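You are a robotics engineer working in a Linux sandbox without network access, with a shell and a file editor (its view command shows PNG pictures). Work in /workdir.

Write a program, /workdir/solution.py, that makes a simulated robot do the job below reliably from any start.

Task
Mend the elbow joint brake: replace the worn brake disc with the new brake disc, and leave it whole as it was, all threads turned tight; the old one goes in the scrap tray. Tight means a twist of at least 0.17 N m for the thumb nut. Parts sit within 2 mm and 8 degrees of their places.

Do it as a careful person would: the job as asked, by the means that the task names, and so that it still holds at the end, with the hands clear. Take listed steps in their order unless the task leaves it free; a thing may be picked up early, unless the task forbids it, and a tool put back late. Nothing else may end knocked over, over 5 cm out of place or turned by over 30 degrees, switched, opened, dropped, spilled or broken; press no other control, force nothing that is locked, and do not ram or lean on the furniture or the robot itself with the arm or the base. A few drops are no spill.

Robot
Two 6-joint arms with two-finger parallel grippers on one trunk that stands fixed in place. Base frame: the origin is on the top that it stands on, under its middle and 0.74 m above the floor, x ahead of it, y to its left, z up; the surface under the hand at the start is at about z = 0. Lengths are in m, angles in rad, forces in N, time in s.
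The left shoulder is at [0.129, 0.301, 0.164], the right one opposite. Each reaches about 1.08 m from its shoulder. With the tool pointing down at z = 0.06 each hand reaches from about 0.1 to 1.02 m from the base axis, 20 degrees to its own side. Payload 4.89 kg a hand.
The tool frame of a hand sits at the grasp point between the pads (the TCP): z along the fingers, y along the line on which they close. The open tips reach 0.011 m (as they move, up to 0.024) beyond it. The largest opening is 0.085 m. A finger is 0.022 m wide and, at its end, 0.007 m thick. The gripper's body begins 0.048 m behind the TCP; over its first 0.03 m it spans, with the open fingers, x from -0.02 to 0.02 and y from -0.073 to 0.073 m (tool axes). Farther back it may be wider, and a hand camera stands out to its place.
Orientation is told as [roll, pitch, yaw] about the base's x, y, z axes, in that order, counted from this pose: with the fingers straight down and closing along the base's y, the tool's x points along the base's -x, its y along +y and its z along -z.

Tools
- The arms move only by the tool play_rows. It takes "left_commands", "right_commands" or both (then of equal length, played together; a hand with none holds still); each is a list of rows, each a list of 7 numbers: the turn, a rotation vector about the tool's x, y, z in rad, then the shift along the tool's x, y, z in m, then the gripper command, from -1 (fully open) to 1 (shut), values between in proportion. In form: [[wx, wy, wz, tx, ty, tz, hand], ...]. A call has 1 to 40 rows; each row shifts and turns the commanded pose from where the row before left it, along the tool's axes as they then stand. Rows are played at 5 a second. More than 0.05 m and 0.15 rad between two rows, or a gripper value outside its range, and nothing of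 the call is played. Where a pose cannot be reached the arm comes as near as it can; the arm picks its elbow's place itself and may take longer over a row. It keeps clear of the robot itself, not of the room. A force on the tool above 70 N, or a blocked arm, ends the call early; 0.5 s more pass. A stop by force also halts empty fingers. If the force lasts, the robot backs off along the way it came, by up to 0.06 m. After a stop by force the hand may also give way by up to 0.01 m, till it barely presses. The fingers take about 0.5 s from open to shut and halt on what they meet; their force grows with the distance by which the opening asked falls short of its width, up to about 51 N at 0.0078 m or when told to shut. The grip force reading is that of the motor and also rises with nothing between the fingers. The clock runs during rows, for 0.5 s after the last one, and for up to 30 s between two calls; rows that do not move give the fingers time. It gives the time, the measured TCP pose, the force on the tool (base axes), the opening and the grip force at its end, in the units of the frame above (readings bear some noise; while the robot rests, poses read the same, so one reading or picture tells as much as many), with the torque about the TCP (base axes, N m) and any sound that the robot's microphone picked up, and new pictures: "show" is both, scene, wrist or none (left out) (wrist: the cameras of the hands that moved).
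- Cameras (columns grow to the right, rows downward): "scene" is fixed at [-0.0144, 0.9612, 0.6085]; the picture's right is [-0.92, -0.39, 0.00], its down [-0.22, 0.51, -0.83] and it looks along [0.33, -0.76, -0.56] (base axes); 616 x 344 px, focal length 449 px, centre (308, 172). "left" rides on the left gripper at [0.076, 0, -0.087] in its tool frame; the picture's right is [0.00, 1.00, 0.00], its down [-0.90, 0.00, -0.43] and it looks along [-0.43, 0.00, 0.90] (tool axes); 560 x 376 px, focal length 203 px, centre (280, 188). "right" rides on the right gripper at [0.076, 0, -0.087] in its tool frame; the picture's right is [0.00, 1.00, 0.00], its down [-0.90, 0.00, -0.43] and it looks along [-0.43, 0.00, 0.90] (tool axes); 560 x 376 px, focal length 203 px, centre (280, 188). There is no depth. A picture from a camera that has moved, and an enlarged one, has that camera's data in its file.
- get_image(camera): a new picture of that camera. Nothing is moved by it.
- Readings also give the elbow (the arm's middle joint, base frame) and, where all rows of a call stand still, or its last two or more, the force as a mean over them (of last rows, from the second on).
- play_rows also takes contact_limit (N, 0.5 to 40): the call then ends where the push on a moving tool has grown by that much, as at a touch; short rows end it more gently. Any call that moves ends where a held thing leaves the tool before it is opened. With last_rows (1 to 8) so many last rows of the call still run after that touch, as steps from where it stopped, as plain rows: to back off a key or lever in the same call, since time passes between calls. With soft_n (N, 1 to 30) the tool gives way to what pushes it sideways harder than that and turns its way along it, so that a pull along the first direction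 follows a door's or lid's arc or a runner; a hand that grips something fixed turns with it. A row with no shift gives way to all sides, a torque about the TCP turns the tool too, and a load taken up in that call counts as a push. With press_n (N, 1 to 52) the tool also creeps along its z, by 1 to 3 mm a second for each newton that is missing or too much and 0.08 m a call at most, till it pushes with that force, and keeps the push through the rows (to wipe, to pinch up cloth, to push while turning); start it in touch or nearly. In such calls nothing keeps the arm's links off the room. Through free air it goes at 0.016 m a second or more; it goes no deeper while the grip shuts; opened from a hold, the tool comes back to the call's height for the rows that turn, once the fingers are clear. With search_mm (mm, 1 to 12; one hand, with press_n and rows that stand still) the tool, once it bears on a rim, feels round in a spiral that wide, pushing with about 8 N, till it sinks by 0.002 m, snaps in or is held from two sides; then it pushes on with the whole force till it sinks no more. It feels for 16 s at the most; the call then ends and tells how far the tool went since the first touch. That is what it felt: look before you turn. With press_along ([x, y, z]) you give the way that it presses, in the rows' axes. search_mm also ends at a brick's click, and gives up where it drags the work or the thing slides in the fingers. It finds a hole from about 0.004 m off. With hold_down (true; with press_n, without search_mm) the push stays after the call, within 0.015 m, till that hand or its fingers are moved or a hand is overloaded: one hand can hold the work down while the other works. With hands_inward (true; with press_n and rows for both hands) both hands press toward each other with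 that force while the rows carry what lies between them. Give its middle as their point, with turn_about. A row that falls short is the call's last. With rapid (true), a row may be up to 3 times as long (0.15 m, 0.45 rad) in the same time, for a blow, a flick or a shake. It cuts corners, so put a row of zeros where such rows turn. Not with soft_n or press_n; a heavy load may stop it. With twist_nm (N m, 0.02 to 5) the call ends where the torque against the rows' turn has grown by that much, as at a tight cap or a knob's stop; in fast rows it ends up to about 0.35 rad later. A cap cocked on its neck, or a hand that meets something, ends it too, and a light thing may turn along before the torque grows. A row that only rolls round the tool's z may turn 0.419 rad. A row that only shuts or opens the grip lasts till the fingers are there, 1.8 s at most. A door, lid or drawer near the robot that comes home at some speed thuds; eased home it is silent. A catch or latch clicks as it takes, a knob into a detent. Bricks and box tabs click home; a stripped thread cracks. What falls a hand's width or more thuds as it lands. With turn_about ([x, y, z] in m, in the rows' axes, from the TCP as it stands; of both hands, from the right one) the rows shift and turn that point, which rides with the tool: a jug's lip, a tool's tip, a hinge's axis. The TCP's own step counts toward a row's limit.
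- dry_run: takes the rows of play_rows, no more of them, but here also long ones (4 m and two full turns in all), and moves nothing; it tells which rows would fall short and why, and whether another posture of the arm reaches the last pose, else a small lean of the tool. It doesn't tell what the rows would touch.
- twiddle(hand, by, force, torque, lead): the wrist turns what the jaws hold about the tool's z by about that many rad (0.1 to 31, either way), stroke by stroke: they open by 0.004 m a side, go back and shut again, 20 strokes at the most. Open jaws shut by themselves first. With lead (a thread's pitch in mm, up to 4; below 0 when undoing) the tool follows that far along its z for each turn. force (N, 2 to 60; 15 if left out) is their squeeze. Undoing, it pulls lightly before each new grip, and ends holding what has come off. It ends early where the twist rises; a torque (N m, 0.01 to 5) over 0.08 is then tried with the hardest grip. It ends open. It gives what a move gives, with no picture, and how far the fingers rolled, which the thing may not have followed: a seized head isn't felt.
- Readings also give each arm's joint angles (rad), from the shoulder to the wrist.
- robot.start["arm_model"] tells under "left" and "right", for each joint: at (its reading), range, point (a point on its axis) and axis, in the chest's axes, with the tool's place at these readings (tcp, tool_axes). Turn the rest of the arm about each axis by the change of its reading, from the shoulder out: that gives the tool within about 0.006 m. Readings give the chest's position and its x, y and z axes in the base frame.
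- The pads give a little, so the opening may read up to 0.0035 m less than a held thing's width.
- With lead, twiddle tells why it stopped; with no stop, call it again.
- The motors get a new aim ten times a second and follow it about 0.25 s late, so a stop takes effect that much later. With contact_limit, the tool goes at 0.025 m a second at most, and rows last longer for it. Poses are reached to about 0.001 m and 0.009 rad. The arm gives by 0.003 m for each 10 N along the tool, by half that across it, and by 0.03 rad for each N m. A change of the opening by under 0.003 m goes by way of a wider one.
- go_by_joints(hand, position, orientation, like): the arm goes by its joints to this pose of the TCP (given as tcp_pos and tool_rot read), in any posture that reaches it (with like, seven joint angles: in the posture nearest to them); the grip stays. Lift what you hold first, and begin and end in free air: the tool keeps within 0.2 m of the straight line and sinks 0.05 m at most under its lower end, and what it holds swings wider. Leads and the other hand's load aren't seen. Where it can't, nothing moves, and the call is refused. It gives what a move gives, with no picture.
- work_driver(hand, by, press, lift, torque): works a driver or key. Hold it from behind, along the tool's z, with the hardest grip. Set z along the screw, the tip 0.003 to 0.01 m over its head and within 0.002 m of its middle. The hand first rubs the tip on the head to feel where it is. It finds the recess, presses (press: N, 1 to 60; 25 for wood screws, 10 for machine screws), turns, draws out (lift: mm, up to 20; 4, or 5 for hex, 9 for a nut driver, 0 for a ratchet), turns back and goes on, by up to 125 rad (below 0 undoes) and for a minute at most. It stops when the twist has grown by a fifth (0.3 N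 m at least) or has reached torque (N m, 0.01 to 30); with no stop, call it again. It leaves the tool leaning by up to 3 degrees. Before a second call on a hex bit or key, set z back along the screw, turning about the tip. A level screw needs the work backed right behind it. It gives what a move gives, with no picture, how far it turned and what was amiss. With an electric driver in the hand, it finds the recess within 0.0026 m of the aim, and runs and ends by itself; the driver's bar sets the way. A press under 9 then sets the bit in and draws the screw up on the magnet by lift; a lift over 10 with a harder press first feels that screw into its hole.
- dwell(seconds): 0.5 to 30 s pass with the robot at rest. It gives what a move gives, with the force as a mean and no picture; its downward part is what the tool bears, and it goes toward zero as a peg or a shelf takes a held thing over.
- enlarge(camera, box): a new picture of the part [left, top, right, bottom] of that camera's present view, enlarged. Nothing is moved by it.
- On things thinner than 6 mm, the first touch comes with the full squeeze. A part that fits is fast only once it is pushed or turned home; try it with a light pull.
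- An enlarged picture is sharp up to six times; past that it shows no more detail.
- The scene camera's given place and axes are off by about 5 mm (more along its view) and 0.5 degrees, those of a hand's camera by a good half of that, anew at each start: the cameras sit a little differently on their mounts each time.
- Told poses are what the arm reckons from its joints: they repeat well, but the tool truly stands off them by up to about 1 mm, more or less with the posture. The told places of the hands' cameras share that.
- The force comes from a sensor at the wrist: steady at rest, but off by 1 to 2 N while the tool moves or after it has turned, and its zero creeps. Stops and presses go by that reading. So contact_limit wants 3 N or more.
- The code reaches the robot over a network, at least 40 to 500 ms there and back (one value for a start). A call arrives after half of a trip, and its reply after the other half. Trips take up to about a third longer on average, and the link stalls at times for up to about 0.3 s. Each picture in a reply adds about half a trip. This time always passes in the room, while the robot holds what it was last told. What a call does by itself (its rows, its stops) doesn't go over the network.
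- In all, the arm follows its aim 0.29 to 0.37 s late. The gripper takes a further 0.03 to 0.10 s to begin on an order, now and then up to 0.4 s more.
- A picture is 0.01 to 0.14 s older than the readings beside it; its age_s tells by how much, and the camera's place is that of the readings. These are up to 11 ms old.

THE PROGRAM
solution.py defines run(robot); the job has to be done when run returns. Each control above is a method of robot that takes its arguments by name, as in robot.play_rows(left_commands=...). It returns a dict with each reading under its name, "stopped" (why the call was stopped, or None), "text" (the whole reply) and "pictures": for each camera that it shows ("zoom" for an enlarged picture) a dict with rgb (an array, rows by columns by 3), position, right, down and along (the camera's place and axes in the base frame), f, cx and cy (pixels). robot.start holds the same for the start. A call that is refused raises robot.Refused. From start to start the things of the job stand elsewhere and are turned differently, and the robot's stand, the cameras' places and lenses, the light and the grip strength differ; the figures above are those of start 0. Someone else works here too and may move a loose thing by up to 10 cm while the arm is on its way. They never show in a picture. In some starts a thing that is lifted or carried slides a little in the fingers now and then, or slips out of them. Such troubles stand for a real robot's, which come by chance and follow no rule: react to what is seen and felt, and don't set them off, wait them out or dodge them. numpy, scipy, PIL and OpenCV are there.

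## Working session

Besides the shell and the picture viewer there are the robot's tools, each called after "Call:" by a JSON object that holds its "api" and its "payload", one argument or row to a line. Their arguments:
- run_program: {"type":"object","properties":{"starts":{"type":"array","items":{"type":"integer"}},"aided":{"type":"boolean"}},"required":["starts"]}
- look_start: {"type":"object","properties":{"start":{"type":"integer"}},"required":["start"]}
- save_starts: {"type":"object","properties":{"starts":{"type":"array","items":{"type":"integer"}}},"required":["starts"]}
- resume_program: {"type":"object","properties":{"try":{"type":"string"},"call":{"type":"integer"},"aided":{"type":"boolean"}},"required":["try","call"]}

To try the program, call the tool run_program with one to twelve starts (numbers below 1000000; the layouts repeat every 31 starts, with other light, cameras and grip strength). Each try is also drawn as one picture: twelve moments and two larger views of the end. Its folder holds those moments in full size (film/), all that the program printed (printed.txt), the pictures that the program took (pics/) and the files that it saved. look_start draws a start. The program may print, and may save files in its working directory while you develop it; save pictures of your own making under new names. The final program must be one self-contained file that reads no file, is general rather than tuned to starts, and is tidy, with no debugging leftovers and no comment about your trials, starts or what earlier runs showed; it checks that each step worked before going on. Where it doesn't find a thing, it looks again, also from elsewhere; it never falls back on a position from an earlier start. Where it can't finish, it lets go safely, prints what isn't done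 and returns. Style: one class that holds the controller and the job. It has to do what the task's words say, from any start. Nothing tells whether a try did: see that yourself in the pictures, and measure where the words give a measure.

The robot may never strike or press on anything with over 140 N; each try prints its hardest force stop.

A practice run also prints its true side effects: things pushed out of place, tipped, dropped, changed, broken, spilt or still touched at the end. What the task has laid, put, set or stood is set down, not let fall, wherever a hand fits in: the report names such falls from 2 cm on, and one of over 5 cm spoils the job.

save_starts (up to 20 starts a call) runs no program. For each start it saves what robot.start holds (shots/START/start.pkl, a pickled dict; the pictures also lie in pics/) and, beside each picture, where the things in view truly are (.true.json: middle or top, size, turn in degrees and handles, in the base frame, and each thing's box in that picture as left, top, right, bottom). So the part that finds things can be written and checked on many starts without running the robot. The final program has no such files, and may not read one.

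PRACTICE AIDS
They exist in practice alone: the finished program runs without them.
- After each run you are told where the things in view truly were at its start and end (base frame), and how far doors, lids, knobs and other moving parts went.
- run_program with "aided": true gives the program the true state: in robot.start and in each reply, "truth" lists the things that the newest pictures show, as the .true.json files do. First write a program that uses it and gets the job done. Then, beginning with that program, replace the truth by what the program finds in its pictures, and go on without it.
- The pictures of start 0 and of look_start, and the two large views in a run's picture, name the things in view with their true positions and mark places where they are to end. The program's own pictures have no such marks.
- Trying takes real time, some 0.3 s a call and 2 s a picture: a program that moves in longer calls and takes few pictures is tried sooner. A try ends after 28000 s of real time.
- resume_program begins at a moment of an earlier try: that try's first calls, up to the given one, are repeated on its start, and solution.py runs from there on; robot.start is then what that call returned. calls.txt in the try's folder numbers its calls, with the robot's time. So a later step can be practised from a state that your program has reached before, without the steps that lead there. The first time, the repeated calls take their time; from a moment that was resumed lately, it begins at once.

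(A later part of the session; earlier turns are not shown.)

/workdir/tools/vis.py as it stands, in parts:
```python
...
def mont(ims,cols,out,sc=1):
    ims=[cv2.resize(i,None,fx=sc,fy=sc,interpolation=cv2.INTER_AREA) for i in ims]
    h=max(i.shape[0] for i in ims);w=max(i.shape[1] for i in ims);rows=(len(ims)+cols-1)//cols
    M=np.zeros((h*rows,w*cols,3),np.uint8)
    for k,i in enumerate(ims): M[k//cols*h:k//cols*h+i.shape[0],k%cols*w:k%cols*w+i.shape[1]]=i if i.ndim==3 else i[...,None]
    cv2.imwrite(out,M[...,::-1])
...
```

Call:
{"api": "run_program", "payload": {
  "starts": [17,8,13,5,3,12,2,19],
  "aided": true
}}

```text
start 17: the program ran to its end; ended at 40 s after 26 calls; force stops 0; side effects: none; picture: runs/014_start17/film.png
truly, at the start (base frame, m): new brake disc middle [0.215, 0.422, 0.008], turned -165.0 degrees; joint cover middle [0.273, 0.275, 0.083], turned -90.0 degrees; scrap top [0.235, 0.584, 0.004], turned -111.0 degrees; leaflet middle [0.478, 0.392, 0.133], turned -98.0 degrees; scrap tray middle [0.235, 0.584, 0.011], turned -111.0 degrees; legend plate middle [0.308, -0.01, 0.018], turned -90.0 degrees; cable gland middle [0.306, -0.102, 0.01], turned -75.0 degrees; red contact block middle [0.213, -0.02, 0.022], turned -90.0 degrees; green contact block middle [0.213, -0.065, 0.022], turned -90.0 degrees; red contact block middle [0.213, -0.11, 0.022], turned -90.0 degrees; leaflet middle [0.572, -0.265, 0.133], turned -90.0 degrees
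truly, at the end (base frame, m): new brake disc middle [0.215, 0.422, 0.008], turned -165.0 degrees; joint cover middle [0.273, 0.275, 0.083], turned -90.0 degrees; scrap top [0.235, 0.584, 0.004], turned -111.0 degrees; leaflet middle [0.478, 0.392, 0.133], turned -98.0 degrees; legend plate middle [0.308, -0.01, 0.018], turned -90.0 degrees; red contact block middle [0.213, -0.02, 0.022], turned -90.0 degrees; scrap tray middle [0.235, 0.584, 0.011], turned -111.0 degrees; green contact block middle [0.213, -0.065, 0.022], turned -90.0 degrees; red contact block middle [0.213, -0.11, 0.022], turned -90.0 degrees
97, 0.3205] r=[0.004, 0.002, -0.002] F=[0.5, 1.1, 0.5] T=[-0.16, 0.08, 0.0] w=0.0853 g=0.0 []
go [0.2  0.3  0.28] -1.2 {}
    t=22.5 p=[0.1996, 0.3002, 0.2807] r=[-0.001, -0.003, -1.204] F=[0.3, -2.0, -2.8] T=[0.25, 0.1, -0.04] w=0.0853 g=0.1 []
go [0.2731 0.199  0.17  ] -1.57 {}
    t=24.7 p=[0.2735, 0.1997, 0.1712] r=[-0.002, 0.004, -1.567] F=[0.0, -1.6, -4.4] T=[0.19, 0.08, -0.05] w=0.0853 g=0.0 []
go [0.349 0.275 0.17 ] 0 {}
    t=28.0 p=[0.3495, 0.2755, 0.171] r=[-0.002, 0.003, 0.0] F=[0.1, -0.1, 0.2] T=[0.0, 0.02, -0.01] w=0.0853 g=0.0 []
go [0.2731 0.351  0.17  ] 1.57 {}
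    t=31.3 p=[0.2734, 0.351, 0.1713] r=[-0.002, 0.002, 1.569] F=[-0.3, 1.5, 4.0] T=[-0.17, -0.09, 0.05] w=0.0853 g=0.0 []
go [0.197  0.2751 0.17  ] 3.14 {}
    t=34.6 p=[0.1972, 0.2752, 0.171] r=[-0.002, 0.004, 3.14] F=[-0.4, 3.1, 4.9] T=[-0.39, -0.12, 0.06] w=0.0853 g=0.1 []
go [0.273 0.275 0.17 ] 1.3 {}
    t=38.5 p=[0.2737, 0.2747, 0.1708] r=[0.002, 0.002, 1.3] F=[-1.5, 2.1, 2.7] T=[-0.28, -0.25, 0.05] w=0.0853 g=0.0 []
1.019 0 right hand would fall short: row 1, 2 (row 1: joint 3 at its end (1 is at the shoulder); short by 0.127 m and 0.017 rad; no clear posture reaches the last pose from here) ['stopped', 'text', 'right hand would fall short', 'truth', 'pictures']
1.019 0.1 right hand would fall short: row 1, 2 (row 1: joint 3 at its end (1 is at the shoulder); short by 0.105 m and 0.035 rad; no clear posture reaches the last pose from here) ['stopped', 'text', 'right hand would fall short', 'truth', 'pictures']
1.019 0.2 right hand would fall short: row 1, 2 (row 1: joint 3 at its end (1 is at the shoulder); short by 0.081 m and 0.052 rad; no clear posture reaches the last pose from here) ['stopped', 'text', 'right hand would fall short', 'truth', 'pictures']
1.019 0.3 right hand would fall short: row 1, 2 (row 1: the arm would meet the other arm; short by 0.074 m and 0.07 rad; no clear posture reaches the last pose from here) ['stopped', 'text', 'right hand would fall short', 'truth', 'pictures']
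1.019 0.4 right hand would fall short: row 1, 2 (row 1: the arm would meet the other arm; short by 0.071 m and 0.087 rad; no clear posture reaches the last pose from here) ['stopped', 'text', 'right hand would fall short', 'truth', 'pictures']
1.019 0.5 right hand would fall short: row 1, 2 (row 1: the arm would meet the other arm; short by 0.069 m and 0.105 rad; another posture of the arm reaches the last pose) ['stopped', 'text', 'right hand would fall short', 'truth', 'pictures']

start 8: the program ran to its end; ended at 38 s after 26 calls; force stops 0; side effects: none; picture: runs/014_start8/film.png
truly, at the start (base frame, m): new brake disc middle [0.067, 0.22, 0.008], turned -53.0 degrees; joint cover middle [0.273, 0.275, 0.083], turned -90.0 degrees; scrap top [0.272, 0.562, 0.004], turned -63.0 degrees; leaflet middle [0.477, 0.412, 0.133], turned -85.0 degrees; scrap tray middle [0.272, 0.562, 0.011], turned -63.0 degrees; legend plate middle [0.308, -0.01, 0.018], turned -90.0 degrees; leaflet middle [0.572, -0.265, 0.133], turned -90.0 degrees; cable gland middle [0.306, -0.102, 0.01], turned -75.0 degrees
truly, at the end (base frame, m): new brake disc middle [0.067, 0.22, 0.008], turned -53.0 degrees; joint cover middle [0.273, 0.275, 0.083], turned -90.0 degrees; scrap top [0.272, 0.562, 0.004], turned -63.0 degrees; leaflet middle [0.477, 0.412, 0.133], turned -85.0 degrees; legend plate middle [0.308, -0.01, 0.018], turned -90.0 degrees; scrap tray middle [0.272, 0.562, 0.011], turned -63.0 degrees; red contact block middle [0.213, -0.02, 0.022], turned -90.0 degrees; green contact block middle [0.213, -0.065, 0.022], turned -90.0 degrees; cable gland middle [0.306, -0.102, 0.01], turned -75.0 degrees; red contact block middle [0.213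, -0.11, 0.022], turned -90.0 degrees
1 g=0.0 []
go [0.27 0.31 0.27] 1.57 {}
    t=16.7 p=[0.2703, 0.3099, 0.271] r=[0.003, 0.001, 1.569] F=[0.3, 0.5, -0.1] T=[0.02, 0.01, -0.1] w=0.0851 g=0.0 []
go [0.17 0.25 0.32] 0 {}
    t=19.8 p=[0.1712, 0.25, 0.3207] r=[0.004, -0.002, -0.001] F=[0.7, -0.2, 0.0] T=[0.03, 0.11, 0.0] w=0.0851 g=0.1 []
go [0.2  0.3  0.28] -1.2 {}
    t=22.6 p=[0.201, 0.2996, 0.2807] r=[-0.005, 0.0, -1.201] F=[-0.4, -1.9, 0.8] T=[0.21, -0.01, 0.09] w=0.0851 g=0.0 []
go [0.2731 0.199  0.17  ] -1.57 {}
    t=24.5 p=[0.2732, 0.1991, 0.1712] r=[0.002, 0.0, -1.569] F=[-0.3, -0.9, 0.6] T=[0.06, 0.03, 0.12] w=0.0851 g=0.1 []
go [0.349 0.275 0.17 ] 0 {}
    t=27.6 p=[0.3496, 0.275, 0.1706] r=[-0.005, 0.002, 0.002] F=[-0.5, -0.2, -0.2] T=[0.03, -0.07, 0.0] w=0.0851 g=0.1 []
go [0.2731 0.351  0.17  ] 1.57 {}
    t=30.8 p=[0.2734, 0.3518, 0.1703] r=[0.002, -0.002, 1.567] F=[1.0, 1.5, -1.2] T=[-0.12, 0.09, -0.11] w=0.0851 g=0.2 []
go [0.197  0.2751 0.17  ] 3.14 {}
    t=33.9 p=[0.1978, 0.2757, 0.1712] r=[0.0, 0.005, -3.14] F=[0.0, 1.4, -0.6] T=[-0.08, -0.05, -0.16] w=0.0851 g=0.2 []
go [0.273 0.275 0.17 ] 1.3 {}
    t=37.7 p=[0.2734, 0.2748, 0.1709] r=[0.002, 0.0, 1.3] F=[0.1, 1.2, -0.2] T=[-0.11, -0.04, -0.1] w=0.0851 g=0.0 []
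1.005 0 right hand would fall short: row 1, 2 (row 1: joint 3 at its end (1 is at the shoulder); short by 0.109 m and 0.017 rad; no clear posture reaches the last pose from here) ['stopped', 'text', 'right hand would fall short', 'truth', 'pictures']
1.005 0.1 right hand would fall short: row 1, 2 (row 1: joint 3 at its end (1 is at the shoulder); short by 0.087 m and 0.035 rad; no clear posture reaches the last pose from here) ['stopped', 'text', 'right hand would fall short', 'truth', 'pictures']
1.005 0.2 right hand would fall short: row 1, 2 (row 1: joint 3 at its end (1 is at the shoulder); short by 0.063 m and 0.035 rad; no clear posture reaches the last pose from here) ['stopped', 'text', 'right hand would fall short', 'truth', 'pictures']
1.005 0.3 right hand would fall short: row 1, 2 (row 1: joint 3 at its end (1 is at the shoulder); short by 0.033 m and 0.035 rad; no clear posture reaches the last pose from here; it does with the tool turned by [0.489, -0.175, 0.0] rad about the base axes) ['stopped', 'text', 'right hand would fall short', 'truth', 'pictures']
1.005 0.4 every row is in reach ['stopped', 'text', 'every row is in reach', 'truth', 'pictures']
1.005 0.5 every row is in reach ['stopped', 'text', 'every row is in reach', 'truth', 'pictures']

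start 13: the program ran to its end; ended at 39 s after 26 calls; force stops 0; side effects: none; picture: runs/014_start13/film.png
truly, at the start (base frame, m): new brake disc middle [0.272, 0.408, 0.008], turned 5.0 degrees; joint cover middle [0.323, 0.225, 0.083], turned -90.0 degrees; scrap top [0.357, 0.524, 0.004], turned -88.0 degrees; scrap tray middle [0.357, 0.524, 0.011], turned -88.0 degrees; legend plate middle [0.358, -0.06, 0.018], turned -90.0 degrees; red contact block middle [0.263, -0.07, 0.022], turned -90.0 degrees; green contact block middle [0.263, -0.115, 0.022], turned -90.0 degrees; cable gland middle [0.356, -0.152, 0.01], turned -75.0 degrees; leaflet middle [0.626, 0.269, 0.133], turned -93.0 degrees; red contact block middle [0.263, -0.16, 0.022], turned -90.0 degrees
truly, at the end (base frame, m): new brake disc middle [0.272, 0.408, 0.008], turned 5.0 degrees; joint cover middle [0.323, 0.225, 0.083], turned -90.0 degrees; scrap top [0.357, 0.524, 0.004], turned -88.0 degrees; leaflet middle [0.626, 0.269, 0.133], turned -93.0 degrees; legend plate middle [0.358, -0.06, 0.018], turned -90.0 degrees; scrap tray middle [0.357, 0.524, 0.011], turned -88.0 degrees
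701] r=[0.0, 0.0, 1.569] F=[2.2, -1.6, 6.5] T=[0.19, 0.35, 0.15] w=0.0851 g=0.0 []
go [0.17 0.25 0.32] 0 {}
    t=19.4 p=[0.1703, 0.25, 0.3192] r=[0.004, -0.002, -0.004] F=[0.3, -0.3, 0.1] T=[0.04, 0.04, -0.01] w=0.0851 g=0.1 []
go [0.2  0.3  0.28] -1.2 {}
    t=22.3 p=[0.2004, 0.3002, 0.2792] r=[0.002, -0.003, -1.203] F=[-1.2, 0.7, -4.7] T=[-0.09, -0.2, -0.14] w=0.0851 g=0.1 []
go [0.3231 0.149  0.17  ] -1.57 {}
    t=24.5 p=[0.3233, 0.1486, 0.1702] r=[-0.002, 0.003, -1.569] F=[-1.7, 1.5, -6.4] T=[-0.19, -0.28, -0.15] w=0.0851 g=0.1 []
go [0.399 0.225 0.17 ] 0 {}
    t=27.8 p=[0.3995, 0.2258, 0.1703] r=[-0.003, -0.002, 0.002] F=[-0.1, -0.3, 0.3] T=[0.03, -0.02, 0.02] w=0.0851 g=0.1 []
go [0.3231 0.301  0.17  ] 1.57 {}
    t=31.0 p=[0.3232, 0.3013, 0.1704] r=[-0.002, 0.002, 1.569] F=[1.7, -1.9, 6.6] T=[0.25, 0.26, 0.17] w=0.0851 g=0.0 []
go [0.247  0.2251 0.17  ] 3.14 {}
    t=34.3 p=[0.2472, 0.2254, 0.1701] r=[0.002, 0.003, -3.14] F=[2.9, -2.4, 9.0] T=[0.3, 0.46, 0.21] w=0.0851 g=0.0 []
go [0.323 0.225 0.17 ] 1.3 {}
    t=38.1 p=[0.3236, 0.2246, 0.17] r=[0.002, -0.002, 1.299] F=[1.6, -1.9, 5.6] T=[0.23, 0.24, 0.15] w=0.0851 g=0.1 []
0.99 0 right hand would fall short: row 1, 2 (row 1: joint 3 at its end (1 is at the shoulder); short by 0.09 m and 0.035 rad; no clear posture reaches the last pose from here) ['stopped', 'text', 'right hand would fall short', 'truth', 'pictures']
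0.99 0.1 right hand would fall short: row 1, 2 (row 1: joint 3 at its end (1 is at the shoulder); short by 0.067 m and 0.052 rad; no clear posture reaches the last pose from here; it does with the tool turned by [0.471, -0.227, 0.0] rad about the base axes) ['stopped', 'text', 'right hand would fall short', 'truth', 'pictures']
0.99 0.2 right hand would fall short: row 1, 2 (row 1: joint 3 at its end (1 is at the shoulder); short by 0.04 m and 0.035 rad; no clear posture reaches the last pose from here; it does with the tool turned by [0.471, -0.227, 0.0] rad about the base axes) ['stopped', 'text', 'right hand would fall short', 'truth', 'pictures']
0.99 0.3 right hand would fall short: row 1 (row 1: joint 3 at its end (1 is at the shoulder); short by 0.01 m and 0.0 rad; another posture of the arm reaches the last pose) ['stopped', 'text', 'right hand would fall short', 'truth', 'pictures']
0.99 0.4 every row is in reach ['stopped', 'text', 'every row is in reach', 'truth', 'pictures']
0.99 0.5 every row is in reach ['stopped', 'text', 'every row is in reach', 'truth', 'pictures']

start 5: the program ran to its end; ended at 37 s after 26 calls; force stops 0; side effects: none; picture: runs/014_start5/film.png
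truly, at the start (base frame, m): new brake disc middle [0.105, 0.146, 0.008], turned 75.0 degrees; joint cover middle [0.273, 0.175, 0.083], turned -90.0 degrees; scrap top [0.231, 0.427, 0.004], turned -106.0 degrees; leaflet middle [0.538, 0.364, 0.133], turned -83.0 degrees; scrap tray middle [0.231, 0.427, 0.011], turned -106.0 degrees; legend plate middle [0.308, -0.11, 0.018], turned -90.0 degrees; red contact block middle [0.213, -0.12, 0.022], turned -90.0 degrees; cable gland middle [0.306, -0.202, 0.01], turned -75.0 degrees; green contact block middle [0.213, -0.165, 0.022], turned -90.0 degrees
truly, at the end (base frame, m): new brake disc middle [0.105, 0.146, 0.008], turned 75.0 degrees; joint cover middle [0.273, 0.175, 0.083], turned -90.0 degrees; scrap top [0.231, 0.427, 0.004], turned -106.0 degrees; scrap tray middle [0.231, 0.427, 0.011], turned -106.0 degrees; leaflet middle [0.538, 0.364, 0.133], turned -83.0 degrees
 0.2497, 0.3195] r=[-0.002, -0.004, 0.0] F=[-0.1, 0.2, 0.6] T=[0.0, -0.01, -0.01] w=0.0851 g=0.1 []
go [0.2  0.3  0.28] -1.2 {}
    t=21.3 p=[0.2003, 0.2997, 0.2797] r=[0.002, -0.003, -1.199] F=[-1.8, -2.1, 1.5] T=[0.27, -0.21, 0.02] w=0.0851 g=0.1 []
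go [0.2731 0.099  0.17  ] -1.57 {}
    t=23.6 p=[0.2732, 0.0984, 0.1699] r=[0.001, -0.004, -1.573] F=[-1.6, -3.1, 2.1] T=[0.41, -0.18, 0.04] w=0.0851 g=0.1 []
go [0.349 0.175 0.17 ] 0 {}
    t=26.6 p=[0.3491, 0.1748, 0.17] r=[-0.002, 0.0, 0.0] F=[-0.2, -0.3, 0.6] T=[0.07, -0.02, 0.0] w=0.0851 g=0.0 []
go [0.2731 0.251  0.17  ] 1.57 {}
    t=29.6 p=[0.2727, 0.2511, 0.1699] r=[-0.002, 0.004, 1.567] F=[1.4, 2.6, -1.4] T=[-0.29, 0.14, -0.05] w=0.0851 g=0.0 []
go [0.197  0.1751 0.17  ] 3.14 {}
    t=32.6 p=[0.1969, 0.1748, 0.1702] r=[-0.003, 0.002, 3.14] F=[2.4, 3.8, -2.0] T=[-0.45, 0.26, -0.06] w=0.0851 g=0.0 []
go [0.273 0.175 0.17 ] 1.3 {}
    t=36.1 p=[0.2728, 0.1746, 0.1701] r=[0.0, -0.002, 1.304] F=[1.2, 2.4, -0.8] T=[-0.28, 0.12, -0.03] w=0.0851 g=0.1 []
0.864 0 every row is in reach ['stopped', 'text', 'every row is in reach', 'truth', 'pictures']
0.864 0.1 every row is in reach ['stopped', 'text', 'every row is in reach', 'truth', 'pictures']
0.864 0.2 right hand would fall short: row 2 (row 2: the arm would meet the robot's body; short by 0.004 m and 0.0 rad; no clear posture reaches the last pose from here; it does with the tool turned by [-0.105, 0.227, 0.035] rad about the base axes) ['stopped', 'text', 'right hand would fall short', 'truth', 'pictures']
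0.864 0.3 right hand would fall short: row 2 (row 2: the arm would meet the robot's body; short by 0.006 m and 0.0 rad; no clear posture reaches the last pose from here; it does with the tool turned by [-0.105, 0.227, 0.052] rad about the base axes) ['stopped', 'text', 'right hand would fall short', 'truth', 'pictures']
0.864 0.4 right hand would fall short: row 2 (row 2: the arm would meet the robot's body; short by 0.009 m and 0.0 rad; no clear posture reaches the last pose from here; it does with the tool turned by [-0.122, 0.227, 0.07] rad about the base axes) ['stopped', 'text', 'right hand would fall short', 'truth', 'pictures']
0.864 0.5 right hand would fall short: row 2 (row 2: the arm would meet the robot's body; short by 0.011 m and 0.0 rad; no clear posture reaches the last pose from here; it does with the tool turned by [-0.122, 0.209, 0.087] rad about the base axes) ['stopped', 'text', 'right hand would fall short', 'truth', 'pictures']

start 3: the program ran to its end; ended at 44 s after 26 calls; force stops 0; side effects: none; picture: runs/014_start3/film.png
truly, at the start (base frame, m): new brake disc middle [0.397, 0.372, 0.008], turned -172.0 degrees; joint cover middle [0.323, 0.225, 0.083], turned -90.0 degrees; scrap top [0.331, 0.51, 0.004], turned -122.0 degrees; scrap tray middle [0.331, 0.51, 0.011], turned -122.0 degrees; leaflet middle [0.611, 0.412, 0.133], turned -94.0 degrees; legend plate middle [0.358, -0.06, 0.018], turned -90.0 degrees; red contact block middle [0.263, -0.07, 0.022], turned -90.0 degrees; green contact block middle [0.263, -0.115, 0.022], turned -90.0 degrees; cable gland middle [0.356, -0.152, 0.01], turned -75.0 degrees; red contact block middle [0.263, -0.16, 0.022], turned -90.0 degrees
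truly, at the end (base frame, m): new brake disc middle [0.397, 0.372, 0.008], turned -172.0 degrees; joint cover middle [0.323, 0.225, 0.083], turned -90.0 degrees; scrap top [0.331, 0.51, 0.004], turned -122.0 degrees; scrap tray middle [0.331, 0.51, 0.011], turned -122.0 degrees; leaflet middle [0.611, 0.412, 0.133], turned -94.0 degrees
1, -0.002, 3.142] F=[-9.8, 6.7, 6.1] T=[-0.97, -1.33, 0.07] w=0.0853 g=0.1 []
go [0.27 0.31 0.27] 1.57 {}
    t=17.3 p=[0.2703, 0.3101, 0.2705] r=[0.0, 0.005, 1.573] F=[-6.4, 4.5, 5.1] T=[-0.62, -0.87, 0.05] w=0.0853 g=0.1 []
go [0.17 0.25 0.32] 0 {}
    t=21.0 p=[0.1705, 0.2498, 0.3199] r=[0.002, -0.003, 0.002] F=[0.4, 0.4, 0.2] T=[-0.04, 0.07, -0.01] w=0.0853 g=0.0 []
go [0.2  0.3  0.28] -1.2 {}
    t=24.2 p=[0.2005, 0.3002, 0.2801] r=[0.0, -0.003, -1.202] F=[5.2, -3.4, -3.2] T=[0.52, 0.69, -0.01] w=0.0853 g=0.0 []
go [0.3231 0.149  0.17  ] -1.57 {}
    t=26.9 p=[0.3236, 0.1492, 0.1706] r=[0.002, 0.002, -1.569] F=[6.5, -4.3, -4.4] T=[0.62, 0.88, 0.01] w=0.0853 g=0.1 []
go [0.399 0.225 0.17 ] 0 {}
    t=30.6 p=[0.3995, 0.2253, 0.1704] r=[-0.004, 0.0, 0.003] F=[-0.2, -0.4, 0.4] T=[0.05, -0.03, 0.02] w=0.0853 g=0.0 []
go [0.3231 0.301  0.17  ] 1.57 {}
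    t=34.2 p=[0.3236, 0.3013, 0.1712] r=[-0.002, 0.002, 1.571] F=[-6.7, 3.8, 4.7] T=[-0.55, -0.91, 0.04] w=0.0853 g=0.0 []
go [0.247  0.2251 0.17  ] 3.14 {}
    t=37.9 p=[0.2475, 0.2251, 0.1703] r=[0.002, -0.002, -3.14] F=[-9.3, 6.6, 6.0] T=[-0.94, -1.27, 0.07] w=0.0853 g=0.0 []
go [0.323 0.225 0.17 ] 1.3 {}
    t=42.0 p=[0.3236, 0.2248, 0.1704] r=[0.004, -0.002, 1.3] F=[-6.1, 3.3, 3.9] T=[-0.49, -0.83, 0.04] w=0.0853 g=0.1 []
0.969 0 right hand would fall short: row 1, 2 (row 1: joint 3 at its end (1 is at the shoulder); short by 0.068 m and 0.035 rad; no clear posture reaches the last pose from here; it does with the tool turned by [0.471, -0.209, 0.0] rad about the base axes) ['stopped', 'text', 'right hand would fall short', 'truth', 'pictures']
0.969 0.1 right hand would fall short: row 1, 2 (row 1: joint 3 at its end (1 is at the shoulder); short by 0.044 m and 0.017 rad; no clear posture reaches the last pose from here; it does with the tool turned by [0.489, 0.192, 0.035] rad about the base axes) ['stopped', 'text', 'right hand would fall short', 'truth', 'pictures']
0.969 0.2 right hand would fall short: row 1, 2 (row 1: joint 3 at its end (1 is at the shoulder); short by 0.013 m and 0.0 rad; another posture of the arm reaches the last pose) ['stopped', 'text', 'right hand would fall short', 'truth', 'pictures']
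0.969 0.3 every row is in reach ['stopped', 'text', 'every row is in reach', 'truth', 'pictures']
0.969 0.4 every row is in reach ['stopped', 'text', 'every row is in reach', 'truth', 'pictures']
0.969 0.5 every row is in reach ['stopped', 'text', 'every row is in reach', 'truth', 'pictures']

start 12: the program ran to its end; ended at 42 s after 26 calls; force stops 0; side effects: none; picture: runs/014_start12/film.png
truly, at the start (base frame, m): new brake disc middle [0.169, 0.058, 0.008], turned 151.0 degrees; joint cover middle [0.323, 0.225, 0.083], turned -90.0 degrees; leaflet middle [0.596, 0.37, 0.133], turned -101.0 degrees; legend plate middle [0.358, -0.06, 0.018], turned -90.0 degrees; red contact block middle [0.263, -0.07, 0.022], turned -90.0 degrees; cable gland middle [0.356, -0.152, 0.01], turned -75.0 degrees; green contact block middle [0.263, -0.115, 0.022], turned -90.0 degrees; red contact block middle [0.263, -0.16, 0.022], turned -90.0 degrees; scrap tray middle [0.232, 0.421, 0.011], turned -127.0 degrees
truly, at the end (base frame, m): new brake disc middle [0.169, 0.058, 0.008], turned 151.0 degrees; joint cover middle [0.323, 0.225, 0.083], turned -90.0 degrees; scrap top [0.232, 0.421, 0.004], turned -127.0 degrees; scrap tray middle [0.232, 0.421, 0.011], turned -127.0 degrees; leaflet middle [0.596, 0.37, 0.133], turned -101.0 degrees
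.1708, 0.2496, 0.3196] r=[0.0, -0.005, -0.002] F=[-0.2, 0.0, 0.1] T=[0.0, -0.03, 0.01] w=0.0853 g=0.1 []
go [0.2  0.3  0.28] -1.2 {}
    t=23.1 p=[0.2002, 0.3003, 0.2794] r=[0.0, -0.002, -1.201] F=[-1.4, -0.9, 0.7] T=[0.09, -0.19, 0.02] w=0.0853 g=0.1 []
go [0.3231 0.149  0.17  ] -1.57 {}
    t=25.5 p=[0.3231, 0.149, 0.1705] r=[-0.005, 0.002, -1.567] F=[-1.9, -0.9, 0.7] T=[0.09, -0.25, 0.05] w=0.0853 g=0.0 []
go [0.399 0.225 0.17 ] 0 {}
    t=28.9 p=[0.3991, 0.2248, 0.1697] r=[0.0, -0.003, 0.003] F=[0.0, -0.2, 0.4] T=[0.0, 0.0, 0.01] w=0.0853 g=0.1 []
go [0.3231 0.301  0.17  ] 1.57 {}
    t=32.3 p=[0.3231, 0.301, 0.1705] r=[-0.007, 0.0, 1.574] F=[1.7, 0.5, -0.2] T=[-0.04, 0.21, -0.08] w=0.0853 g=0.1 []
go [0.247  0.2251 0.17  ] 3.14 {}
    t=35.8 p=[0.2471, 0.2248, 0.1702] r=[-0.002, 0.007, -3.142] F=[2.3, 1.4, -0.8] T=[-0.18, 0.28, -0.09] w=0.0853 g=0.1 []
go [0.323 0.225 0.17 ] 1.3 {}
    t=39.8 p=[0.3232, 0.2251, 0.17] r=[-0.002, 0.0, 1.298] F=[1.3, 1.0, -0.4] T=[-0.14, 0.15, -0.06] w=0.0853 g=0.0 []
0.858 0 every row is in reach ['stopped', 'text', 'every row is in reach', 'truth', 'pictures']
0.858 0.1 every row is in reach ['stopped', 'text', 'every row is in reach', 'truth', 'pictures']
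0.858 0.2 right hand would fall short: row 2 (row 2: the arm would meet the robot's body; short by 0.004 m and 0.0 rad; no clear posture reaches the last pose from here; it does with the tool turned by [-0.105, 0.227, 0.035] rad about the base axes) ['stopped', 'text', 'right hand would fall short', 'truth', 'pictures']
0.858 0.3 right hand would fall short: row 2 (row 2: the arm would meet the robot's body; short by 0.006 m and 0.0 rad; no clear posture reaches the last pose from here; it does with the tool turned by [-0.105, 0.227, 0.052] rad about the base axes) ['stopped', 'text', 'right hand would fall short', 'truth', 'pictures']
0.858 0.4 right hand would fall short: row 2 (row 2: the arm would meet the robot's body; short by 0.009 m and 0.0 rad; no clear posture reaches the last pose from here; it does with the tool turned by [-0.122, 0.227, 0.07] rad about the base axes) ['stopped', 'text', 'right hand would fall short', 'truth', 'pictures']
0.858 0.5 right hand would fall short: row 2 (row 2: the arm would meet the robot's body; short by 0.011 m and 0.0 rad; no clear posture reaches the last pose from here; it does with the tool turned by [-0.122, 0.209, 0.087] rad about the base axes) ['stopped', 'text', 'right hand would fall short', 'truth', 'pictures']

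start 2: the program ran to its end; ended at 35 s after 26 calls; force stops 0; side effects: none; picture: runs/014_start2/film.png
truly, at the start (base frame, m): new brake disc middle [0.156, 0.148, 0.008], turned 178.0 degrees; joint cover middle [0.273, 0.275, 0.083], turned -90.0 degrees; scrap top [0.286, 0.521, 0.004], turned -98.0 degrees; legend plate middle [0.308, -0.01, 0.018], turned -90.0 degrees; scrap tray middle [0.286, 0.521, 0.011], turned -98.0 degrees; cable gland middle [0.306, -0.102, 0.01], turned -75.0 degrees; red contact block middle [0.213, -0.02, 0.022], turned -90.0 degrees; green contact block middle [0.213, -0.065, 0.022], turned -90.0 degrees; leaflet middle [0.526, 0.467, 0.133], turned -84.0 degrees; leaflet middle [0.572, -0.265, 0.133], turned -90.0 degrees; red contact block middle [0.213, -0.11, 0.022], turned -90.0 degrees
truly, at the end (base frame, m): new brake disc middle [0.156, 0.148, 0.008], turned 178.0 degrees; joint cover middle [0.273, 0.275, 0.083], turned -90.0 degrees; scrap top [0.286, 0.521, 0.004], turned -98.0 degrees; scrap tray middle [0.286, 0.521, 0.011], turned -98.0 degrees; leaflet middle [0.526, 0.467, 0.133], turned -84.0 degrees; legend plate middle [0.308, -0.01, 0.018], turned -90.0 degrees
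r=[0.005, 0.002, -3.14] F=[3.5, -1.3, 4.3] T=[0.17, 0.6, -0.03] w=0.0852 g=0.0 []
go [0.27 0.31 0.27] 1.57 {}
    t=14.2 p=[0.2702, 0.3102, 0.2705] r=[0.002, 0.004, 1.571] F=[2.7, -0.6, 2.7] T=[0.09, 0.48, -0.01] w=0.0852 g=0.1 []
go [0.17 0.25 0.32] 0 {}
    t=17.3 p=[0.1706, 0.2501, 0.3203] r=[0.002, -0.003, 0.0] F=[-0.1, 0.0, 0.0] T=[0.01, 0.0, 0.0] w=0.0852 g=0.0 []
go [0.2  0.3  0.28] -1.2 {}
    t=19.9 p=[0.1999, 0.3003, 0.2817] r=[-0.002, -0.004, -1.199] F=[-2.3, 0.6, -1.9] T=[-0.07, -0.4, 0.05] w=0.0852 g=0.1 []
go [0.2731 0.199  0.17  ] -1.57 {}
    t=21.9 p=[0.2735, 0.1992, 0.1715] r=[0.002, -0.002, -1.569] F=[-2.7, 0.8, -2.3] T=[-0.09, -0.45, 0.05] w=0.0852 g=0.1 []
go [0.349 0.275 0.17 ] 0 {}
    t=24.9 p=[0.3495, 0.2753, 0.1711] r=[-0.002, 0.002, -0.002] F=[-0.2, -0.5, 0.2] T=[0.06, -0.03, 0.02] w=0.0852 g=0.0 []
go [0.2731 0.351  0.17  ] 1.57 {}
    t=27.9 p=[0.2731, 0.3514, 0.1711] r=[-0.002, 0.002, 1.573] F=[2.2, -0.8, 2.6] T=[0.12, 0.4, -0.01] w=0.0852 g=0.0 []
go [0.197  0.2751 0.17  ] 3.14 {}
    t=31.1 p=[0.1976, 0.2756, 0.1713] r=[0.004, 0.0, -3.138] F=[3.5, -1.1, 4.0] T=[0.13, 0.63, -0.04] w=0.0852 g=0.1 []
go [0.273 0.275 0.17 ] 1.3 {}
    t=34.7 p=[0.2733, 0.2749, 0.1708] r=[0.002, 0.0, 1.304] F=[2.1, -0.9, 2.6] T=[0.09, 0.37, 0.0] w=0.0852 g=0.0 []
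0.968 0 right hand would fall short: row 1, 2 (row 1: joint 3 at its end (1 is at the shoulder); short by 0.068 m and 0.035 rad; no clear posture reaches the last pose from here; it does with the tool turned by [0.489, -0.192, 0.0] rad about the base axes) ['stopped', 'text', 'right hand would fall short', 'truth', 'pictures']
0.968 0.1 right hand would fall short: row 1, 2 (row 1: joint 3 at its end (1 is at the shoulder); short by 0.043 m and 0.017 rad; no clear posture reaches the last pose from here; it does with the tool turned by [0.471, 0.209, 0.035] rad about the base axes) ['stopped', 'text', 'right hand would fall short', 'truth', 'pictures']
0.968 0.2 right hand would fall short: row 1, 2 (row 1: joint 3 at its end (1 is at the shoulder); short by 0.012 m and 0.0 rad; another posture of the arm reaches the last pose) ['stopped', 'text', 'right hand would fall short', 'truth', 'pictures']
0.968 0.3 every row is in reach ['stopped', 'text', 'every row is in reach', 'truth', 'pictures']
0.968 0.4 every row is in reach ['stopped', 'text', 'every row is in reach', 'truth', 'pictures']
0.968 0.5 every row is in reach ['stopped', 'text', 'every row is in reach', 'truth', 'pictures']

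start 19: the program ran to its end; ended at 38 s after 26 calls; force stops 0; side effects: none; picture: runs/014_start19/film.png
truly, at the start (base frame, m): new brake disc middle [0.407, 0.092, 0.008], turned -51.0 degrees; joint cover middle [0.323, 0.225, 0.083], turned -90.0 degrees; scrap top [0.276, 0.424, 0.004], turned -111.0 degrees; legend plate middle [0.358, -0.06, 0.018], turned -90.0 degrees; cable gland middle [0.356, -0.152, 0.01], turned -75.0 degrees; red contact block middle [0.263, -0.07, 0.022], turned -90.0 degrees; leaflet middle [0.628, 0.319, 0.133], turned -89.0 degrees; scrap tray middle [0.276, 0.424, 0.011], turned -111.0 degrees; leaflet middle [0.622, -0.315, 0.133], turned -90.0 degrees
truly, at the end (base frame, m): new brake disc middle [0.407, 0.092, 0.008], turned -51.0 degrees; joint cover middle [0.323, 0.225, 0.083], turned -90.0 degrees; scrap top [0.276, 0.424, 0.004], turned -111.0 degrees; scrap tray middle [0.276, 0.424, 0.011], turned -111.0 degrees; leaflet middle [0.628, 0.319, 0.133], turned -89.0 degrees; legend plate middle [0.358, -0.06, 0.018], turned -90.0 degrees; red contact block middle [0.263, -0.07, 0.022], turned -90.0 degrees; green contact block middle [0.263, -0.115, 0.022], turned -90.0 degrees; cable gland middle [0.356, -0.152, 0.01], turned -75.0 degrees; red contact block middle [0.263, -0.16, 0.022], turned -90.0 degrees
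    t=6.8 p=[-0.3066, 0.6222, 0.4003] r=[0.002, 0.004, 2.526] F=[-3.1, -1.2, -0.3] T=[0.1, -0.4, 0.05] w=0.0851 g=0.0 ['left hand out of reach, approached as far as the arm can: row 30 (row 30: joint 1 at its end (1 is at the shoulder); short by 0.026 m and 0.052 rad)']
[-2.962, -0.213, 0.0, 1.621, 1.407, 1.573, -0.436]
go [0.3  0.02 0.32] 1.57 {}
    t=9.7 p=[0.2997, 0.0196, 0.32] r=[-0.005, 0.0, 1.574] F=[3.3, -3.8, 0.9] T=[0.64, 0.43, 0.09] w=0.0851 g=0.1 []
go [0.38 0.18 0.3 ] 3.14 {}
    t=12.8 p=[0.3801, 0.1799, 0.3004] r=[-0.002, -0.002, -3.139] F=[4.9, -4.3, 0.8] T=[0.76, 0.62, 0.13] w=0.0851 g=0.2 []
go [0.27 0.31 0.27] 1.57 {}
    t=15.9 p=[0.2703, 0.3101, 0.2708] r=[-0.002, 0.003, 1.573] F=[3.4, -3.6, 0.3] T=[0.62, 0.43, 0.1] w=0.0851 g=0.1 []
go [0.17 0.25 0.32] 0 {}
    t=19.0 p=[0.1698, 0.2494, 0.3203] r=[0.005, -0.002, 0.002] F=[-0.7, -0.4, 0.0] T=[0.05, -0.11, 0.0] w=0.0851 g=0.1 []
go [0.2  0.3  0.28] -1.2 {}
    t=21.6 p=[0.2004, 0.2991, 0.2804] r=[0.0, -0.003, -1.203] F=[-2.7, 3.4, 0.1] T=[-0.57, -0.36, -0.06] w=0.0851 g=0.0 []
go [0.3231 0.149  0.17  ] -1.57 {}
    t=23.9 p=[0.3232, 0.1488, 0.1711] r=[-0.006, 0.002, -1.566] F=[-3.8, 3.5, 0.3] T=[-0.6, -0.49, -0.08] w=0.0851 g=0.2 []
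go [0.399 0.225 0.17 ] 0 {}
    t=27.0 p=[0.3991, 0.2244, 0.1704] r=[0.0, 0.0, 0.003] F=[-0.2, -0.5, 0.2] T=[0.07, -0.04, 0.0] w=0.0851 g=0.1 []
go [0.3231 0.301  0.17  ] 1.57 {}
    t=30.1 p=[0.3234, 0.3009, 0.1707] r=[0.0, 0.0, 1.572] F=[3.5, -3.8, 0.9] T=[0.64, 0.43, 0.1] w=0.0851 g=0.1 []
go [0.247  0.2251 0.17  ] 3.14 {}
    t=33.1 p=[0.2471, 0.2248, 0.1707] r=[-0.002, 0.005, 3.14] F=[4.4, -4.7, 1.6] T=[0.81, 0.56, 0.13] w=0.0851 g=0.0 []
go [0.323 0.225 0.17 ] 1.3 {}
    t=36.8 p=[0.323, 0.2252, 0.1707] r=[0.002, 0.0, 1.299] F=[2.0, -2.4, 0.7] T=[0.41, 0.24, 0.07] w=0.0851 g=0.1 []
0.871 0 every row is in reach ['stopped', 'text', 'every row is in reach', 'truth', 'pictures']
0.871 0.1 every row is in reach ['stopped', 'text', 'every row is in reach', 'truth', 'pictures']
0.871 0.2 every row is in reach ['stopped', 'text', 'every row is in reach', 'truth', 'pictures']
0.871 0.3 every row is in reach ['stopped', 'text', 'every row is in reach', 'truth', 'pictures']
0.871 0.4 every row is in reach ['stopped', 'text', 'every row is in reach', 'truth', 'pictures']
0.871 0.5 every row is in reach ['stopped', 'text', 'every row is in reach', 'truth', 'pictures']
```

```bash
ls /workdir/runs
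```

```text
002_start0
003_start0
004_start0
005_start0
006_start0
007_start0
008_start0
009_start0
010_start0
011_start0
012_start0
013_start0
014_start12
014_start13
014_start17
014_start19
014_start2
014_start3
014_start5
014_start8
```

```bash
cd /workdir && python3 - <<'E'
import sys; sys.path.insert(0,'tools')
from vis import *
S=[17,8,13,5,3,12,2,19]
V={s:pickle.load(open(f'runs/014_start{s}/views.pkl','rb')) for s in S}
mont([p['rgb'] for s in S[:5] for p in V[s]['survey']],5,'v/a.png',.7)
mont([p['rgb'] for s in S for p in V[s]['cover'][:3]],6,'v/b.png',.55)
E
```

```text
(no output)
```

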